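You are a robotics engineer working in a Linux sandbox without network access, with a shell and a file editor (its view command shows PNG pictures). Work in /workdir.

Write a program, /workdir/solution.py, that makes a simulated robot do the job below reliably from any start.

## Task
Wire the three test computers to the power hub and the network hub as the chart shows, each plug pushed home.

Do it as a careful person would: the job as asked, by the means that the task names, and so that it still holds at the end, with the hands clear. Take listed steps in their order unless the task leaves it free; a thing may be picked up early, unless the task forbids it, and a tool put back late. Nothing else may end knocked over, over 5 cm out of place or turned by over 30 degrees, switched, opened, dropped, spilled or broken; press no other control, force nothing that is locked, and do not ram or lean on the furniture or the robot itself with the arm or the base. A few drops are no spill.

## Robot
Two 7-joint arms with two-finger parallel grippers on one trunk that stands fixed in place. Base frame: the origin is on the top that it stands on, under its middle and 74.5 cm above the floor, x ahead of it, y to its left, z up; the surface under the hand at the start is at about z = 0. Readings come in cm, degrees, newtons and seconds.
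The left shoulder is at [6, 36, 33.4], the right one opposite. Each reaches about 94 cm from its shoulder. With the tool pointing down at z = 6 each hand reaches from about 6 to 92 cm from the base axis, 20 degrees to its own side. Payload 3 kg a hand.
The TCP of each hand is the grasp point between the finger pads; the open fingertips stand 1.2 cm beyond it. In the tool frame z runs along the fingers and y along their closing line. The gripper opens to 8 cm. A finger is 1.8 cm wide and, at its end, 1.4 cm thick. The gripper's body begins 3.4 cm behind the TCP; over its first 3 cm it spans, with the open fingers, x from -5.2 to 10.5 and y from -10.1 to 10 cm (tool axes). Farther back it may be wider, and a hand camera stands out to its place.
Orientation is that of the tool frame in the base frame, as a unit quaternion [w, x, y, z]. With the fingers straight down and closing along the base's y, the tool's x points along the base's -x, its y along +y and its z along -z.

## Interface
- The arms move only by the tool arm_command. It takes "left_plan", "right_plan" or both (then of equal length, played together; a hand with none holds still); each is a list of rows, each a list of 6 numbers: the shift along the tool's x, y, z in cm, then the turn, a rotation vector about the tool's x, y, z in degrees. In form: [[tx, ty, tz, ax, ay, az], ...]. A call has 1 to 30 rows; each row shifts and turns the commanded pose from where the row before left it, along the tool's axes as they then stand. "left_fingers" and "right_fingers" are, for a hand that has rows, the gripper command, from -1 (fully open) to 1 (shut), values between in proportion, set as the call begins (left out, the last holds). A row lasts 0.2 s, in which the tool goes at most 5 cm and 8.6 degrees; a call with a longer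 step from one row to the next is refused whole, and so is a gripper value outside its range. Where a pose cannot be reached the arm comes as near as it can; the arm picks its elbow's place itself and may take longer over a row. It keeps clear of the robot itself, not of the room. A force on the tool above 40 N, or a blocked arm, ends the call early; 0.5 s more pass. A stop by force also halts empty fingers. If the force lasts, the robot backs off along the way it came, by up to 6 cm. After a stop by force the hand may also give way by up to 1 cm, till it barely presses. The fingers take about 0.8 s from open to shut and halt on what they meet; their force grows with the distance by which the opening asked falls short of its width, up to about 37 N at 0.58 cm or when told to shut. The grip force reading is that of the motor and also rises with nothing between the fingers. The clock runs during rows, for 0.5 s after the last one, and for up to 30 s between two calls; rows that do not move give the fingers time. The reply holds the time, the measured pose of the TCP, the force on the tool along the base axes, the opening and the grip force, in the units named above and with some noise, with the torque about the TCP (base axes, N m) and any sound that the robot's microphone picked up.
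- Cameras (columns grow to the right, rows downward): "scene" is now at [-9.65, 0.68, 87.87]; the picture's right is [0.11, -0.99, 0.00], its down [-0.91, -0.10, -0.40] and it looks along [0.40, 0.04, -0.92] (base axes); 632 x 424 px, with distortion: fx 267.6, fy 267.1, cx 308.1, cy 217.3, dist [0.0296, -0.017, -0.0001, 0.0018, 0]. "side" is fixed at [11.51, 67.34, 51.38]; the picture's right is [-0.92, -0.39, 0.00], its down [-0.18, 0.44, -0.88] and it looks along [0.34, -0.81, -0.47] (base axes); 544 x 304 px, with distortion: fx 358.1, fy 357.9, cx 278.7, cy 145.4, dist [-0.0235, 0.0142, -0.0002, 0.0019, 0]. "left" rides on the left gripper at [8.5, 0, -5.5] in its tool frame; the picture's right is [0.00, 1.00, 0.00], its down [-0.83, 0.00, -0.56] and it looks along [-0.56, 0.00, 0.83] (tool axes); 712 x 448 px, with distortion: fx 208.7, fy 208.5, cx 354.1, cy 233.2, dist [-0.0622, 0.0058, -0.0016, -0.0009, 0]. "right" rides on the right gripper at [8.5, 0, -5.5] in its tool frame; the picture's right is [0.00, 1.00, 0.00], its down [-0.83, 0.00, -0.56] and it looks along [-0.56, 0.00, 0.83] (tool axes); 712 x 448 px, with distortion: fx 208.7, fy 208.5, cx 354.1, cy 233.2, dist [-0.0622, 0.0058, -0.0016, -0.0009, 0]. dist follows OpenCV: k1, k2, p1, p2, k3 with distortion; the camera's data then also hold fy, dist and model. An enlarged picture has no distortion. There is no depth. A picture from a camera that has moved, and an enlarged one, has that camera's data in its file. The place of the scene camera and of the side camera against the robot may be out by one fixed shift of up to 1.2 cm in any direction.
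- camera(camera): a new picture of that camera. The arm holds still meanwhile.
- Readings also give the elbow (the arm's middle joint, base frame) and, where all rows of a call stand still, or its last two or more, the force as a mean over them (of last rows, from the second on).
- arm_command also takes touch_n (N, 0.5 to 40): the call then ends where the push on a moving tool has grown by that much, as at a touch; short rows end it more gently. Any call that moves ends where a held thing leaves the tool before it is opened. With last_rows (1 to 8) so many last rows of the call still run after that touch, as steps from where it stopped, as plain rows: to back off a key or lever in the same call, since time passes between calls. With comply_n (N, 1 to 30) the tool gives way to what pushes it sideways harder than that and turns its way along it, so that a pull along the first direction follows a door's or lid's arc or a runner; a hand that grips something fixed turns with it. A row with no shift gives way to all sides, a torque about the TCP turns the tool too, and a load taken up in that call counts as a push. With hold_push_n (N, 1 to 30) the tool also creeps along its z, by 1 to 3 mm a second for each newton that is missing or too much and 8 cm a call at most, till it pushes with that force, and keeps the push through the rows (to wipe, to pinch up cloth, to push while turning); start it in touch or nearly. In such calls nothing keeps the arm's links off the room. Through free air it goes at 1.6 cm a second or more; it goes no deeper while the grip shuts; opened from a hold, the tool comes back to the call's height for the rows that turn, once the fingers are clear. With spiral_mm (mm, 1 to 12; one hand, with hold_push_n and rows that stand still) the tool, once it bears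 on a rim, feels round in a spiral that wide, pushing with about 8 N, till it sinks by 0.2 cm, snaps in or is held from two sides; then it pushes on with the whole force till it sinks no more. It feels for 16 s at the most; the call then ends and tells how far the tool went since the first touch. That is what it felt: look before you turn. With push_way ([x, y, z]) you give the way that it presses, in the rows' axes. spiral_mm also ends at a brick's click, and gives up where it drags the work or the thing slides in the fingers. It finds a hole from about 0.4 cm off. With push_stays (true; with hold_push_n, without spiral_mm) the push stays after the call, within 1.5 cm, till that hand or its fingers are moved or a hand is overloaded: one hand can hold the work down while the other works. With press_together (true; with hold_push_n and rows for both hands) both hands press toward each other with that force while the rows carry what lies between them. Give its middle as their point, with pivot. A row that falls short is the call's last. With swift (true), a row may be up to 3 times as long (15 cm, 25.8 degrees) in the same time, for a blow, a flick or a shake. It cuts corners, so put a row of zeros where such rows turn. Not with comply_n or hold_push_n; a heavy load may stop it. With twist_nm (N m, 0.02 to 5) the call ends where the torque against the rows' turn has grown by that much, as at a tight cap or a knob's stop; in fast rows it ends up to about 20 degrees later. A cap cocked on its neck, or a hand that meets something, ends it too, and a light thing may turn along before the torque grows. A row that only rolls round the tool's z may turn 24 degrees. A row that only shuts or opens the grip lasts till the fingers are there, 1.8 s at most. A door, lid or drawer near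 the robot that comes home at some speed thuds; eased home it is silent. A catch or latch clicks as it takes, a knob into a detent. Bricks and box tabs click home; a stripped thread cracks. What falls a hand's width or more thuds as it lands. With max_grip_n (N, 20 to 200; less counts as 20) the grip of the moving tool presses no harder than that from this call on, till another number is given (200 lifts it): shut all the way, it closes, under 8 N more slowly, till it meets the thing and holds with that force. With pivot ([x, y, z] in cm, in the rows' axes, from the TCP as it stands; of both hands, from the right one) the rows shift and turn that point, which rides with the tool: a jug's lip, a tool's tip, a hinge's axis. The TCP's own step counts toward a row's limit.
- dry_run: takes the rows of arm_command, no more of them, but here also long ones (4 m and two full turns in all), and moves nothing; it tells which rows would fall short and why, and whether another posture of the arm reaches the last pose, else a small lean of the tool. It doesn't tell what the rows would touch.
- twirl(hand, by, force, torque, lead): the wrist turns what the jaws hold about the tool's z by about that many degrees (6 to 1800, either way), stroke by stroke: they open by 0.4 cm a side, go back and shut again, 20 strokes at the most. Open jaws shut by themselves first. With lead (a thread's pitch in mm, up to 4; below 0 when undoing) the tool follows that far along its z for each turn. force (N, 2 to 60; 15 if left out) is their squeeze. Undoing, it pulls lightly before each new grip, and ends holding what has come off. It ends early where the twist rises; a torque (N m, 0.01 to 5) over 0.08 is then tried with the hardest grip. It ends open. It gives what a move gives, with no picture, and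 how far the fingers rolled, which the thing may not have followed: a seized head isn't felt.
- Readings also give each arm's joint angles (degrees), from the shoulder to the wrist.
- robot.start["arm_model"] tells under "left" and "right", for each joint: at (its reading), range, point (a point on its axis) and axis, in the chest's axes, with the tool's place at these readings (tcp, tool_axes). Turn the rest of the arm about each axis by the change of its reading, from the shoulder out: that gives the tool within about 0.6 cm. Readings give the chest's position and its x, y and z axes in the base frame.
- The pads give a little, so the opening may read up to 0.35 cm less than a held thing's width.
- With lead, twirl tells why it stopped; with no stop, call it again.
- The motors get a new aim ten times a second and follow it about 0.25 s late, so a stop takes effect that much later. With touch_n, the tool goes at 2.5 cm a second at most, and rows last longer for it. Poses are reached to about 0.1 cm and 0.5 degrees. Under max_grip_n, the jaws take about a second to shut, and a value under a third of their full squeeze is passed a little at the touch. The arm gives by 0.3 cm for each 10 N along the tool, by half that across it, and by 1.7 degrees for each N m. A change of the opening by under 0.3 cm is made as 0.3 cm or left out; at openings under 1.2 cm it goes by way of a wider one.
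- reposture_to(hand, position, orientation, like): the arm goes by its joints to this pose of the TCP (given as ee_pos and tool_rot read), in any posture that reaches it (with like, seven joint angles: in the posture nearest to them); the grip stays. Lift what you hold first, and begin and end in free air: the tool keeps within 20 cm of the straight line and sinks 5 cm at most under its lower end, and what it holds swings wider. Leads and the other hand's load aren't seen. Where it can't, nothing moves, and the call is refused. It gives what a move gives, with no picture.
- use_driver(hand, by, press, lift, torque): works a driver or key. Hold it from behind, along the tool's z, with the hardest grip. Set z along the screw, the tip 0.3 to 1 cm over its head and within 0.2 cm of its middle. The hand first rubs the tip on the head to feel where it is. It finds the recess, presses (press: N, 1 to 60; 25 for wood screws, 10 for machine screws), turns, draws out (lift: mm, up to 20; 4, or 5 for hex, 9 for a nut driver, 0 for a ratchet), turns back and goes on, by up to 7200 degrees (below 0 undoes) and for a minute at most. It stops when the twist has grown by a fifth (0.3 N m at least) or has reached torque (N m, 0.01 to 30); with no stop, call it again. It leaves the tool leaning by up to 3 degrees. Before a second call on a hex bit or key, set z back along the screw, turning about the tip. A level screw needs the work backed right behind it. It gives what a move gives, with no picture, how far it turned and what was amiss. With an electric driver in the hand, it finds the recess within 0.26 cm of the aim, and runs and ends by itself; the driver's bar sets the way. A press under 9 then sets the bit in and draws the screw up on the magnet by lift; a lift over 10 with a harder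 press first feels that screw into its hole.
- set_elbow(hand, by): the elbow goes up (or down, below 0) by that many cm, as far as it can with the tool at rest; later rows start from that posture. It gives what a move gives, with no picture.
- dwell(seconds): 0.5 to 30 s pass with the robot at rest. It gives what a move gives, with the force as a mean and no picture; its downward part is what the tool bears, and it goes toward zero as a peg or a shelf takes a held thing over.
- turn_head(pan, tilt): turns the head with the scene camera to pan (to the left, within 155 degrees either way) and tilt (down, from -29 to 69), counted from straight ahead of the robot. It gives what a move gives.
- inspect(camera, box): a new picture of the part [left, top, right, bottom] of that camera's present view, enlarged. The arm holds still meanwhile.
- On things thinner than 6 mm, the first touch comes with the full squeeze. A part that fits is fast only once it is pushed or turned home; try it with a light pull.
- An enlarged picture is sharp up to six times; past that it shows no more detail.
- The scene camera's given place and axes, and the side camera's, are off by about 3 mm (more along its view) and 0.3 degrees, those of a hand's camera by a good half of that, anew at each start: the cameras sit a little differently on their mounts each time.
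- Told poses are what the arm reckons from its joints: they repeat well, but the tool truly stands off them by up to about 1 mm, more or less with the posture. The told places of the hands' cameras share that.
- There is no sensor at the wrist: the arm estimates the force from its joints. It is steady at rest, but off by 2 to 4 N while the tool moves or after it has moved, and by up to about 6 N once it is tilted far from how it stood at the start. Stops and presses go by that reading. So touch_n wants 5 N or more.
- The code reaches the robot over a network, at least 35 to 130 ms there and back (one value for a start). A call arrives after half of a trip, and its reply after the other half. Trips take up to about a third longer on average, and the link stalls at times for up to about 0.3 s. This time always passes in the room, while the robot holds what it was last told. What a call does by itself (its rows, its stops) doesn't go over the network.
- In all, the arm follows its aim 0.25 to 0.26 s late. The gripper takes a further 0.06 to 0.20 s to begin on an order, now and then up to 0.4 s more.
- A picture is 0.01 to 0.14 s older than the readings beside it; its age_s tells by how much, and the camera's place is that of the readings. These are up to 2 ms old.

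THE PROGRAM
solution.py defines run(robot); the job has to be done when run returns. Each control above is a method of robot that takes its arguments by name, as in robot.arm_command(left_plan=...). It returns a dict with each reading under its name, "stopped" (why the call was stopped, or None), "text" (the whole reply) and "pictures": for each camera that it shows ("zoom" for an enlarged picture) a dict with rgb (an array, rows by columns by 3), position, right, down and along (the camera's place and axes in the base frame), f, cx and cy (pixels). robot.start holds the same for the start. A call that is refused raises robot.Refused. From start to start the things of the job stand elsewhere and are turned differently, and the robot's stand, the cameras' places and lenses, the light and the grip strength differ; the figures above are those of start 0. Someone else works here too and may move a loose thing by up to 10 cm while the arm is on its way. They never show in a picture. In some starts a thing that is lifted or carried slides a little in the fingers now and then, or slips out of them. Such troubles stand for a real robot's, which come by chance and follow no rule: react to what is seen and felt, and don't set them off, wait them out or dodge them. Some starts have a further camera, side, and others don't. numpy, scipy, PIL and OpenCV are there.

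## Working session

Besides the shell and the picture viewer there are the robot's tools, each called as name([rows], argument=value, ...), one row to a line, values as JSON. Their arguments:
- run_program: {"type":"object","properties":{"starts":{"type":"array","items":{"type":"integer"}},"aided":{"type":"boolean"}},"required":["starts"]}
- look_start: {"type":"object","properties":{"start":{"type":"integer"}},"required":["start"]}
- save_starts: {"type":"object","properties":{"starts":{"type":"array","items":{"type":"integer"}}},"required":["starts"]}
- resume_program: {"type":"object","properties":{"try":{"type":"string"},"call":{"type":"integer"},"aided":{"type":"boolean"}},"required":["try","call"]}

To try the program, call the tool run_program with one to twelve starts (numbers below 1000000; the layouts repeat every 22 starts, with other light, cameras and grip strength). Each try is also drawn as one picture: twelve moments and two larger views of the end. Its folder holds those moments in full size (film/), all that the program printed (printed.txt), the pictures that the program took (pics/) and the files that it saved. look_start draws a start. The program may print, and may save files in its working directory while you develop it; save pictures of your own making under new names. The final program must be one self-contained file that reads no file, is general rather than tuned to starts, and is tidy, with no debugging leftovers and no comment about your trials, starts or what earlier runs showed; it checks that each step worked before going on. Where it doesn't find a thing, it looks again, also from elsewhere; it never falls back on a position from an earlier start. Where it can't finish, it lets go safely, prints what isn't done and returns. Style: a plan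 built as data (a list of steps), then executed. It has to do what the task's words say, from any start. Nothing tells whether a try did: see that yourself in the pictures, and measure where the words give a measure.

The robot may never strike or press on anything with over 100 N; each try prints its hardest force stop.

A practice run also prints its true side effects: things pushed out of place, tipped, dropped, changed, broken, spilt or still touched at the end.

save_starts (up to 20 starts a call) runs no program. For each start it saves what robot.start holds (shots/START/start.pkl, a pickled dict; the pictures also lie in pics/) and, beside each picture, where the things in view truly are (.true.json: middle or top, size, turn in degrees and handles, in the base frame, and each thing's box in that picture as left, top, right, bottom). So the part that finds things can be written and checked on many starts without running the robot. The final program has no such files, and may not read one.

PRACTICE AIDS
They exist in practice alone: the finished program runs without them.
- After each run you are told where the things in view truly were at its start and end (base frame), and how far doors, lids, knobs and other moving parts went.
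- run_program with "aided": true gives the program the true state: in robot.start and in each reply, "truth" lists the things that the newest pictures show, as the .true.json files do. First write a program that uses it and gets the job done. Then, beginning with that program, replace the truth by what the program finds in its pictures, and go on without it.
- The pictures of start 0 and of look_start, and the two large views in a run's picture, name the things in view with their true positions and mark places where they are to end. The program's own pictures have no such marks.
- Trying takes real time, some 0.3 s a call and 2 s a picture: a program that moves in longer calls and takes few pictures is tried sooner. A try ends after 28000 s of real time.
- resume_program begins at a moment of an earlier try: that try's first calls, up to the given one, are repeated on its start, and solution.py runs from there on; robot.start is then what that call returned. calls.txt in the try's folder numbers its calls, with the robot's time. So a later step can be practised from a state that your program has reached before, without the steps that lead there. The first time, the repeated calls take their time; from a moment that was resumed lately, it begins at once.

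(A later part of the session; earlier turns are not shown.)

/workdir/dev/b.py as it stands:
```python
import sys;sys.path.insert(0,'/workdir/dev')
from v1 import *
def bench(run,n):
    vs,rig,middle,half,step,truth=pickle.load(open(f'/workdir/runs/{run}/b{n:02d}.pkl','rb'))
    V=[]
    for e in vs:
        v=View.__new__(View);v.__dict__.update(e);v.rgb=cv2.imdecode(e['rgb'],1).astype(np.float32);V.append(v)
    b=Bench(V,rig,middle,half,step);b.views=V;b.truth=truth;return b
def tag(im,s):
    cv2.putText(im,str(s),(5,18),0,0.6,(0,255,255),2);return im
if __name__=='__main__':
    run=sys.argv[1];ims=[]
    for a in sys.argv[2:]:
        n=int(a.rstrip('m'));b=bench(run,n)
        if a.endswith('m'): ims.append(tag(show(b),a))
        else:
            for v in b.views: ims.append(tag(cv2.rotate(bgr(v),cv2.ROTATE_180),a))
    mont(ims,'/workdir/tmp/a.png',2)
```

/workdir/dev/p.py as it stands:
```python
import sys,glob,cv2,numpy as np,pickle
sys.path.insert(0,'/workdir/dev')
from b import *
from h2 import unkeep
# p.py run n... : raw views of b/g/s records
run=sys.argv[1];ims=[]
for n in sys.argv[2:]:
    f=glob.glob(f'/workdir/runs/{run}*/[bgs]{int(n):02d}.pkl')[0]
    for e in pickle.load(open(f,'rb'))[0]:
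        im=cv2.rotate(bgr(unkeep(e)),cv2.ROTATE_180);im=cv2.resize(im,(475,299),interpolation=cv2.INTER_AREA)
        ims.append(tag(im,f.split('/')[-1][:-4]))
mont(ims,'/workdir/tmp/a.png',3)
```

View /workdir/tmp/a.png

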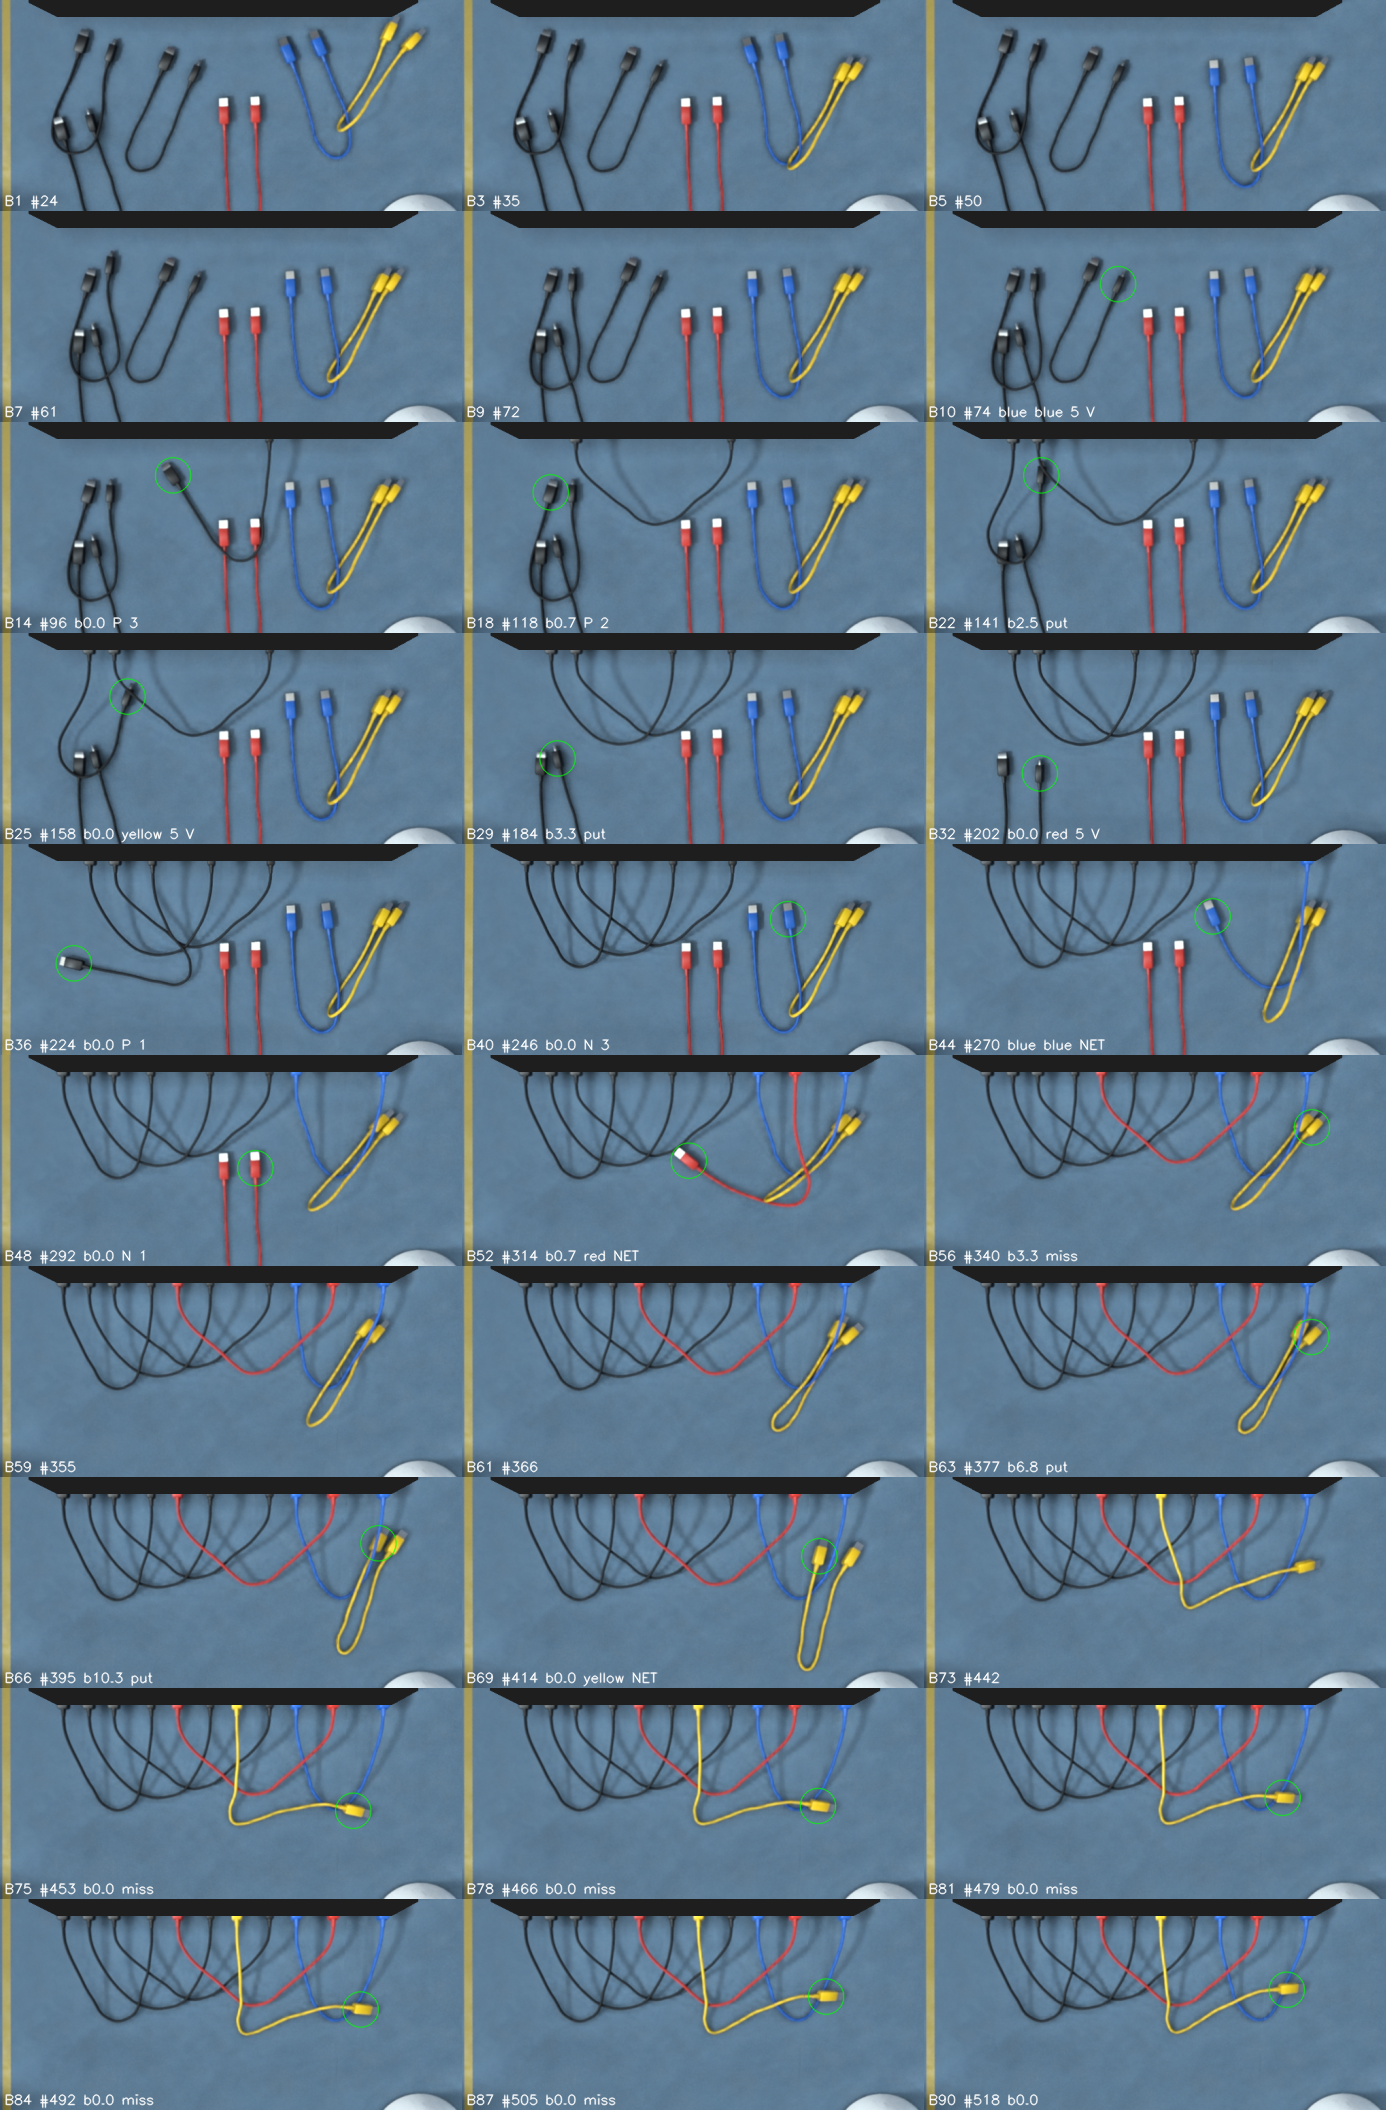

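```bash
cd /workdir; grep -v "look_closely\|still_there\|loose_leads\|choose_grasp" runs/028_start27/log.txt | cut -c1-200 | awk '/#340/,/#480/'; grep -n "^4[56][0-9]" runs/028_start27/calls.txt | cut -c1-260 | sed -n 6,16p; python dev/p.py 028_start27 57 58 74 76 77 86
```

```text
  #340 loose_ends -> (E(<yellow patch [ 31.6 -30.4] y-25 s0.76 w2.03> yellow NET t3.6 True) E(<yellow patch [ 31.3 -31.1] y-42 s0.83 w1.89> NETWORK 2 t15.0 True))
  #340 choose_swing B56 L <yellow patch [ 31.6 -30.4] y-25 s0.76 w2.03> -> None None
  #340 choose_swing B56 R <yellow patch [ 31.6 -30.4] y-25 s0.76 w2.03> -> None None
  #342 chosen <yellow patch [ 31.3 -31. ] y-43 s0.87 w1.95> G([ 28.5 -28.6   1.5] y-27 p12 r-0 o1.7 b3.3 c12.8) in[-0.6 -1.1] yellow NET left
  #352 pick_up -> False (0.07) 5.86
  #355 loose_ends -> (E(<yellow patch [ 32.7 -27.5] y-37 s0.98 w1.16> yellow NET t2.4 True) E(<yellow patch [ 32.  -29.4] y-41 s0.79 w1.10> NETWORK 2 t9.6 True))
  #355 choose_swing B59 L <yellow patch [ 32.7 -27.5] y-37 s0.98 w1.16> -> G([ 21.5 -20.1   1.4] y-37 p4 r-0 o2.0 b13.3 c2.0) leave P([ 21.7 -21.6   1.9] y-67 p4 r-0)
  #355 choose_swing B59 R <yellow patch [ 32.7 -27.5] y-37 s0.98 w1.16> -> None None
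  #360 pick_up -> True (0.43) 0.24
  #366 loose_ends -> (E(<yellow patch [ 31.7 -28.2] y-22 s0.62 w0.60> yellow NET t4.2 True) E(<yellow patch [ 31.7 -30.9] y-49 s0.87 w1.37> NETWORK 2 t10.6 True))
  #366 choose_swing B61 L <yellow patch [ 31.7 -28.2] y-22 s0.62 w0.60> -> G([ 20.8 -20.8   1.5] y-48 p12 r-0 o2.0 b13.3 c2.2) leave P([ 20.8 -22.    2. ] y-72 p12 r-0)
  #366 choose_swing B61 R <yellow patch [ 31.7 -28.2] y-22 s0.62 w0.60> -> None None
  #371 pick_up -> True (0.36) 0.02
  #377 loose_ends -> (E(<yellow patch [ 31.8 -28.5] y-21 s0.76 w0.74> yellow NET t4.2 True) E(<yellow patch [ 31.7 -31. ] y-45 s0.88 w1.40> NETWORK 2 t10.8 True))
  #379 chosen <yellow patch [ 31.5 -30.9] y-45 s0.97 w1.50> G([ 26.5 -26.1   1.4] y-35 p4 r-0 o1.3 b6.8 c16.7) in[0.9 1.2] NETWORK 2 left
      stop#386 touch [ 26.44 -26.05   1.65]
  #387 pick_up -> True (0.53) 0.28
      stop#389 touch [ 25.8 -28.2   2. ]
  #392 put_down P([ 25.  -29.5   1.4] y-40 p4 r0) 4.00 ->
  #395 loose_ends -> (E(<yellow patch [ 32.3 -29.7] y-31 s0.47 w0.61> yellow NET t1.2 True) E(<yellow patch [ 32. -32.] y-34 s0.98 w1.49> NETWORK 2 t13.2 False))
  #397 chosen <yellow patch [ 32.2 -29.6] y-26 s0.92 w1.50> G([ 22.7 -25.5   1.4] y-3 p-4 r-0 o1.7 b10.3 c10.1) in[-0.3  0. ] leave yellow NET left
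  #405 pick_up -> True (0.31) -0.01
  #411 put_down P([ 20.  -23.4   1.4] y-3 p-4 r0) 4.00 ->
  #414 loose_ends -> (E(<yellow patch [ 30.4 -26.5] y-16 s0.98 w1.49> yellow NET t1.1 True) E(<yellow patch [ 30.2 -31.1] y-32 s0.99 w1.44> NETWORK 2 t8.7 False))
  #416 chosen <yellow patch [ 30.3 -26.5] y-15 s1.00 w1.44> G([ 30.  -26.4   1.5] y-15 p12 r-0 o2.3 b0.0 direct c0.9) in[0.2 0.6] leave yellow NET left
  #424 pick_up -> True (1.38) 0.03
      regrip 72 [ 0.35 -0.9  12.  ] [1.12 0.08 7.1 ]
      stop#436 it sank and bears again, or is held from two sides; the comm [38.46 -8.79  4.86]
      spiral#436 [38.46 -8.79  4.86]
      heard#436 snap [38.46 -8.79  4.86]
  #439 push_in yellow NET -> True
  #442 loose_ends -> (E(<yellow patch [ 28.8 -29.9] y-77 s1.00 w1.57> NETWORK 2 t0.0 True))
  #442 choose_swing B73 L <yellow patch [ 28.8 -29.9] y-77 s1.00 w1.57> -> G([ 24.7 -17.1   1.4] y-65 p4 r-0 o2.0 b13.3 c2.0) leave P([ 22.3 -17.4   1.9] y-95 p4 r-0)
  #442 choose_swing B73 R <yellow patch [ 28.8 -29.9] y-77 s1.00 w1.57> -> G([ 23.6 -15.2   1.6] y122 p-30 r0 o2.0 b15.3 back c4.5) leave P([ 22.3 -15.2   2.1] y92 p-30 r0)
  #447 pick_up -> True (0.31) 0.03
  #453 loose_ends -> (E(<yellow patch [ 24. -26.] y-103 s1.00 w1.48> NETWORK 2 t0.0 False))
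  #455 chosen <yellow patch [ 23.9 -25.9] y-103 s1.00 w1.55> G([ 23.9 -25.7   1.4] y-103 p4 r-0 o2.4 b0.0 direct c0.8) in[-0.9  0.2] NETWORK 2 left
      stop#460 touch [ 23.31 -25.58   2.7 ]
      stop#462 touch [ 23.47 -25.8    2.75]
  #463 pick_up -> False () 6.04
  #466 loose_ends -> (E(<yellow patch [ 24.6 -26.5] y-99 s1.00 w1.49> NETWORK 2 t0.0 False))
  #468 chosen <yellow patch [ 24.6 -26.3] y-98 s1.00 w1.55> G([ 24.6 -26.1   1.4] y-98 p4 r-0 o2.4 b0.0 direct c0.7) in[-0.9  0.1] NETWORK 2 left
      stop#475 touch [ 24.61 -26.22   2.72]
  #476 pick_up -> False () 5.96
  #479 loose_ends -> (E(<yellow patch [ 25.8 -26.9] y-94 s1.00 w1.49> NETWORK 2 t0.0 False))
  #481 chosen <yellow patch [ 25.8 -26.7] y-95 s1.00 w1.55> G([ 25.8 -26.4   1.5] y-95 p12 r-0 o2.4 b0.0 direct c1.0) in[-0.9 -0.2] NETWORK 2 left
      stop#488 touch [ 26.04 -26.6    2.59]
  #489 pick_up -> False () 5.83
  #492 loose_ends -> (E(<yellow patch [ 25.8 -27.2] y-96 s1.00 w1.48> NETWORK 2 t0.0 False))
  #494 chosen <yellow patch [ 25.7 -27. ] y-96 s1.00 w1.55> G([ 25.7 -26.7   1.5] y-96 p12 r-0 o2.4 b0.0 direct c3.4) in[-0.9  0.1] NETWORK 2 left
      stop#501 touch [ 25.74 -26.66   2.76]
  #502 pick_up -> False () 5.89
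  #505 loose_ends -> (E(<yellow patch [ 27.7 -27.7] y-89 s1.00 w1.49> NETWORK 2 t0.0 False))
  #507 chosen <yellow patch [ 27.6 -27.5] y-89 s1.00 w1.55> G([ 27.5 -27.2   1.4] y-79 p4 r-0 o2.7 b0.0 direct c1.0) in[-0.8 -0.5] NETWORK 2 left
      stop#514 touch [ 27.54 -27.23   2.68]
  #515 pick_up -> False () 5.94
  #518 loose_ends -> (E(<yellow patch [ 28.8 -27.5] y-85 s1.00 w1.49> NETWORK 2 t0.0 False))
  #520 chosen <yellow patch [ 28.6 -27.3] y-85 s1.00 w1.55> G([ 28.6 -26.9   1.5] y-85 p12 r-0 o2.4 b0.0 direct c1.4) in[-0.8 -1. ] NETWORK 2 left
ABORT
455:455 790.9 s inspect
456:456 795.5 s arm_command
457:457 795.7 s inspect
458:458 797.1 s arm_command
459:459 799.8 s arm_command
460:460 801.0 s arm_command
461:461 803.7 s arm_command
462:462 805.0 s arm_command
463:463 806.6 s arm_command
464:464 811.6 s arm_command
465:465 811.8 s inspect
```

View /workdir/tmp/a.png

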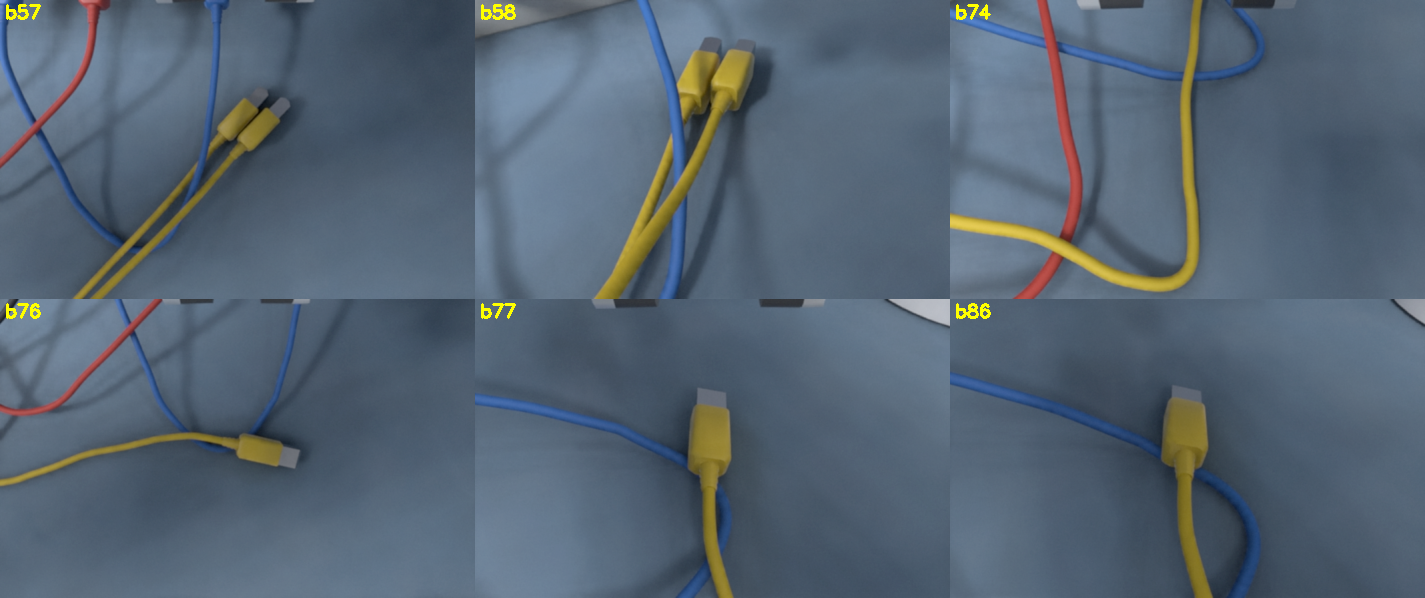

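```bash
cd /workdir; python dev/q.py 028_start38 0 36
```

```text
22
```

View /workdir/tmp/a.png

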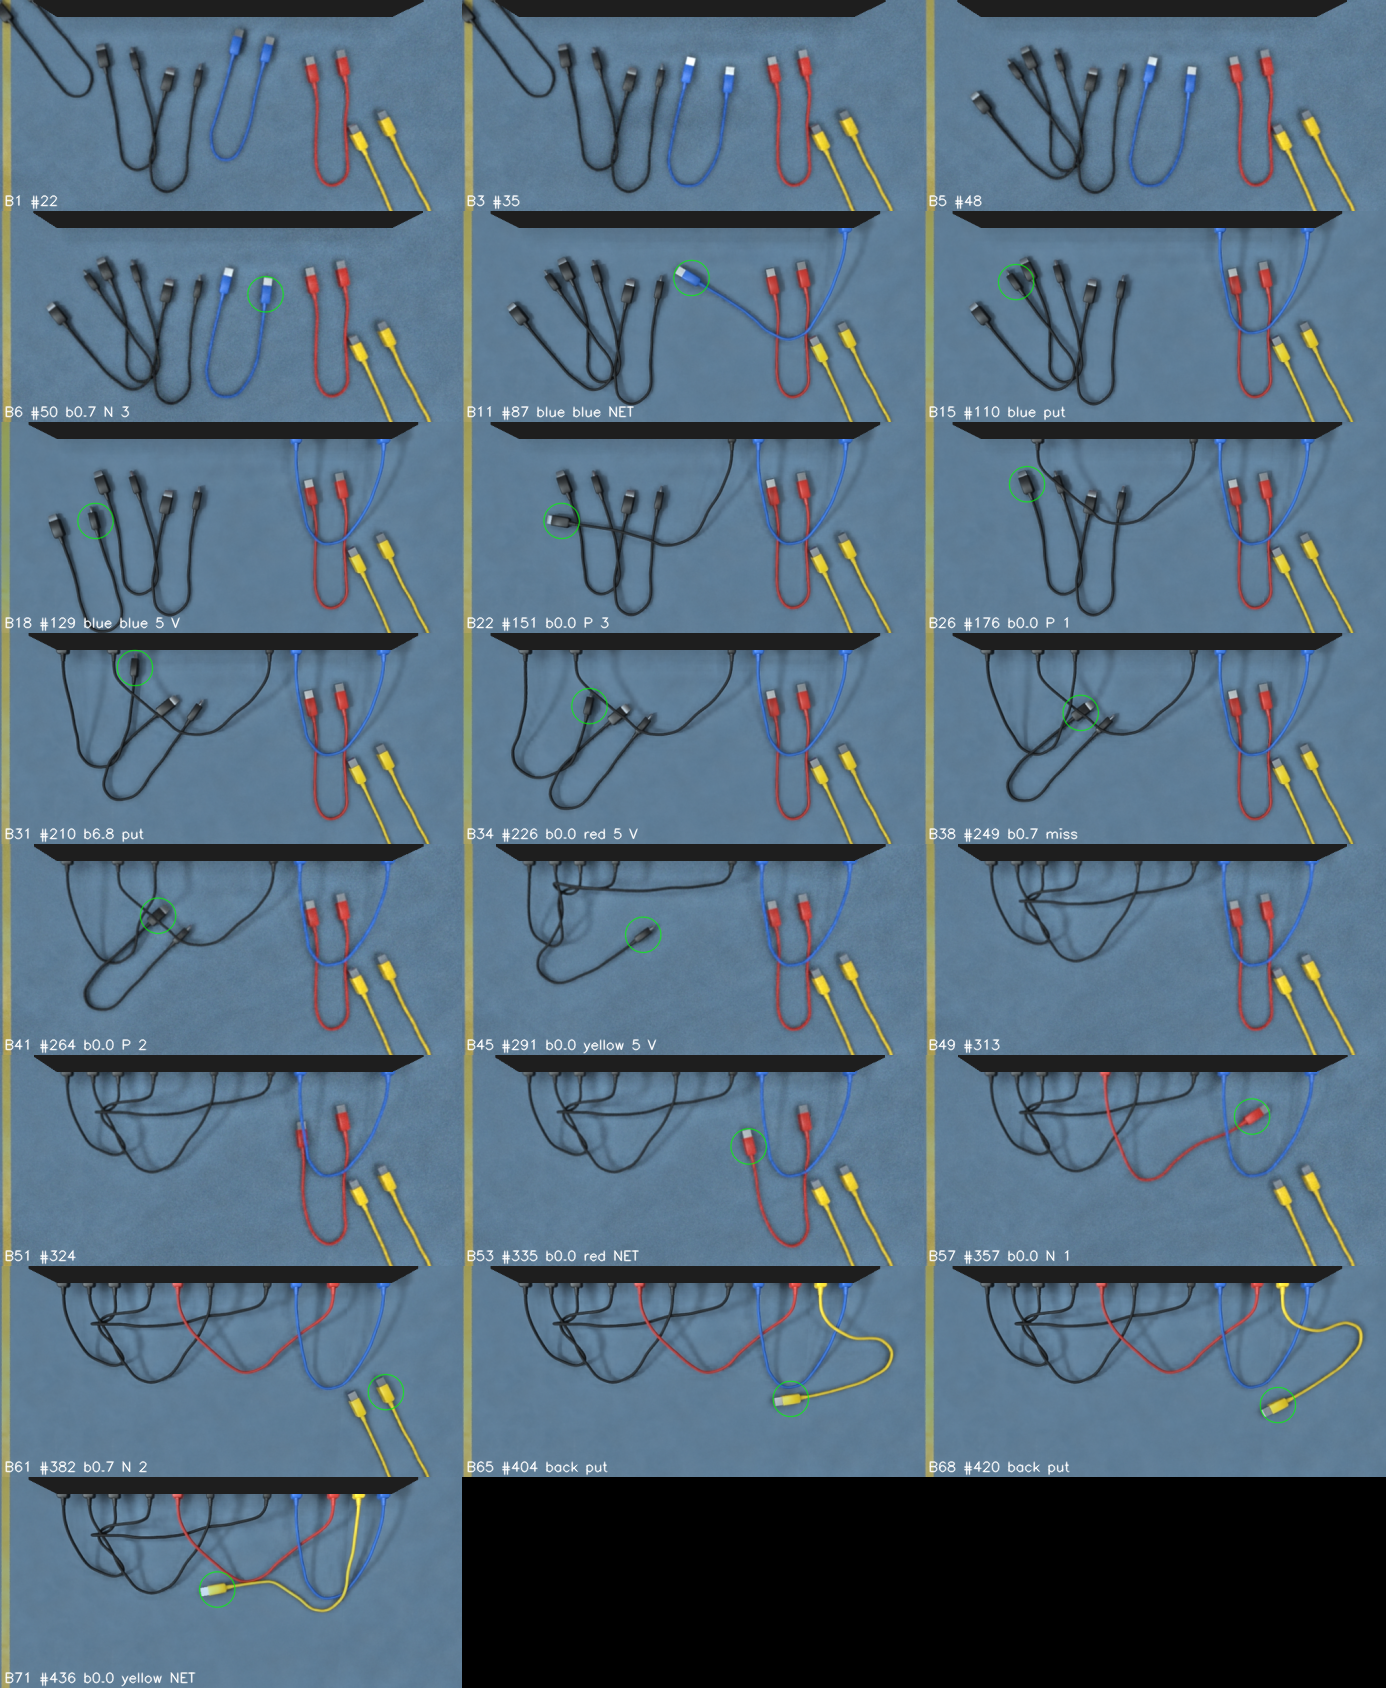

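```bash
cd /workdir; python dev/q.py 028_start30 0 36; cp tmp/a.png tmp/a1.png; python dev/q.py 028_start45 0 36; grep "loose_ends" runs/028_start38/log.txt | sed -n 5,12p | cut -c1-220
```

```text
19
26
  #151 loose_ends -> (E(<black flat [32.5 -3.4] y79 s0.83 w1.52> POWER 3 t0.0 False))
  #176 loose_ends -> (E(<black flat [37.9 -4.1] y21 s0.92 w1.56> POWER 1 t0.2 False) E(<black round [37.8 -8.9] y18 s0.92 w1.11> red 5 V t0.2 False))
  #210 loose_ends -> (E(<black round [41.8 -8.8] y-4 s0.77 w1.07> red 5 V t0.0 False))
  #226 loose_ends -> (E(<black round [36.4 -7.6] y-13 s0.92 w0.96> red 5 V t0.0 False))
  #249 loose_ends -> (E(<black flat [ 35.3 -12.1] y-52 s0.77 w1.43> POWER 2 t0.3 False) E(<black round [ 33.4 -15.4] y-45 s0.91 w1.02> yellow 5 V t1.1 False))
  #264 loose_ends -> (E(<black flat [ 36.3 -12.1] y-47 s0.86 w1.41> POWER 2 t0.3 False) E(<black round [ 33.4 -15.5] y-45 s0.87 w1.01> yellow 5 V t1.1 False))
  #291 loose_ends -> (E(<black round [ 33.5 -15.5] y-52 s0.92 w1.01> yellow 5 V t0.0 False))
  #313 loose_ends -> (E(<red patch [ 36.1 -34.9] y11 s1.00 w1.44> red NET t1.2 True) E(<red patch [ 37.2 -39.4] y11 s0.99 w1.43> NETWORK 1 t7.8 False))
```

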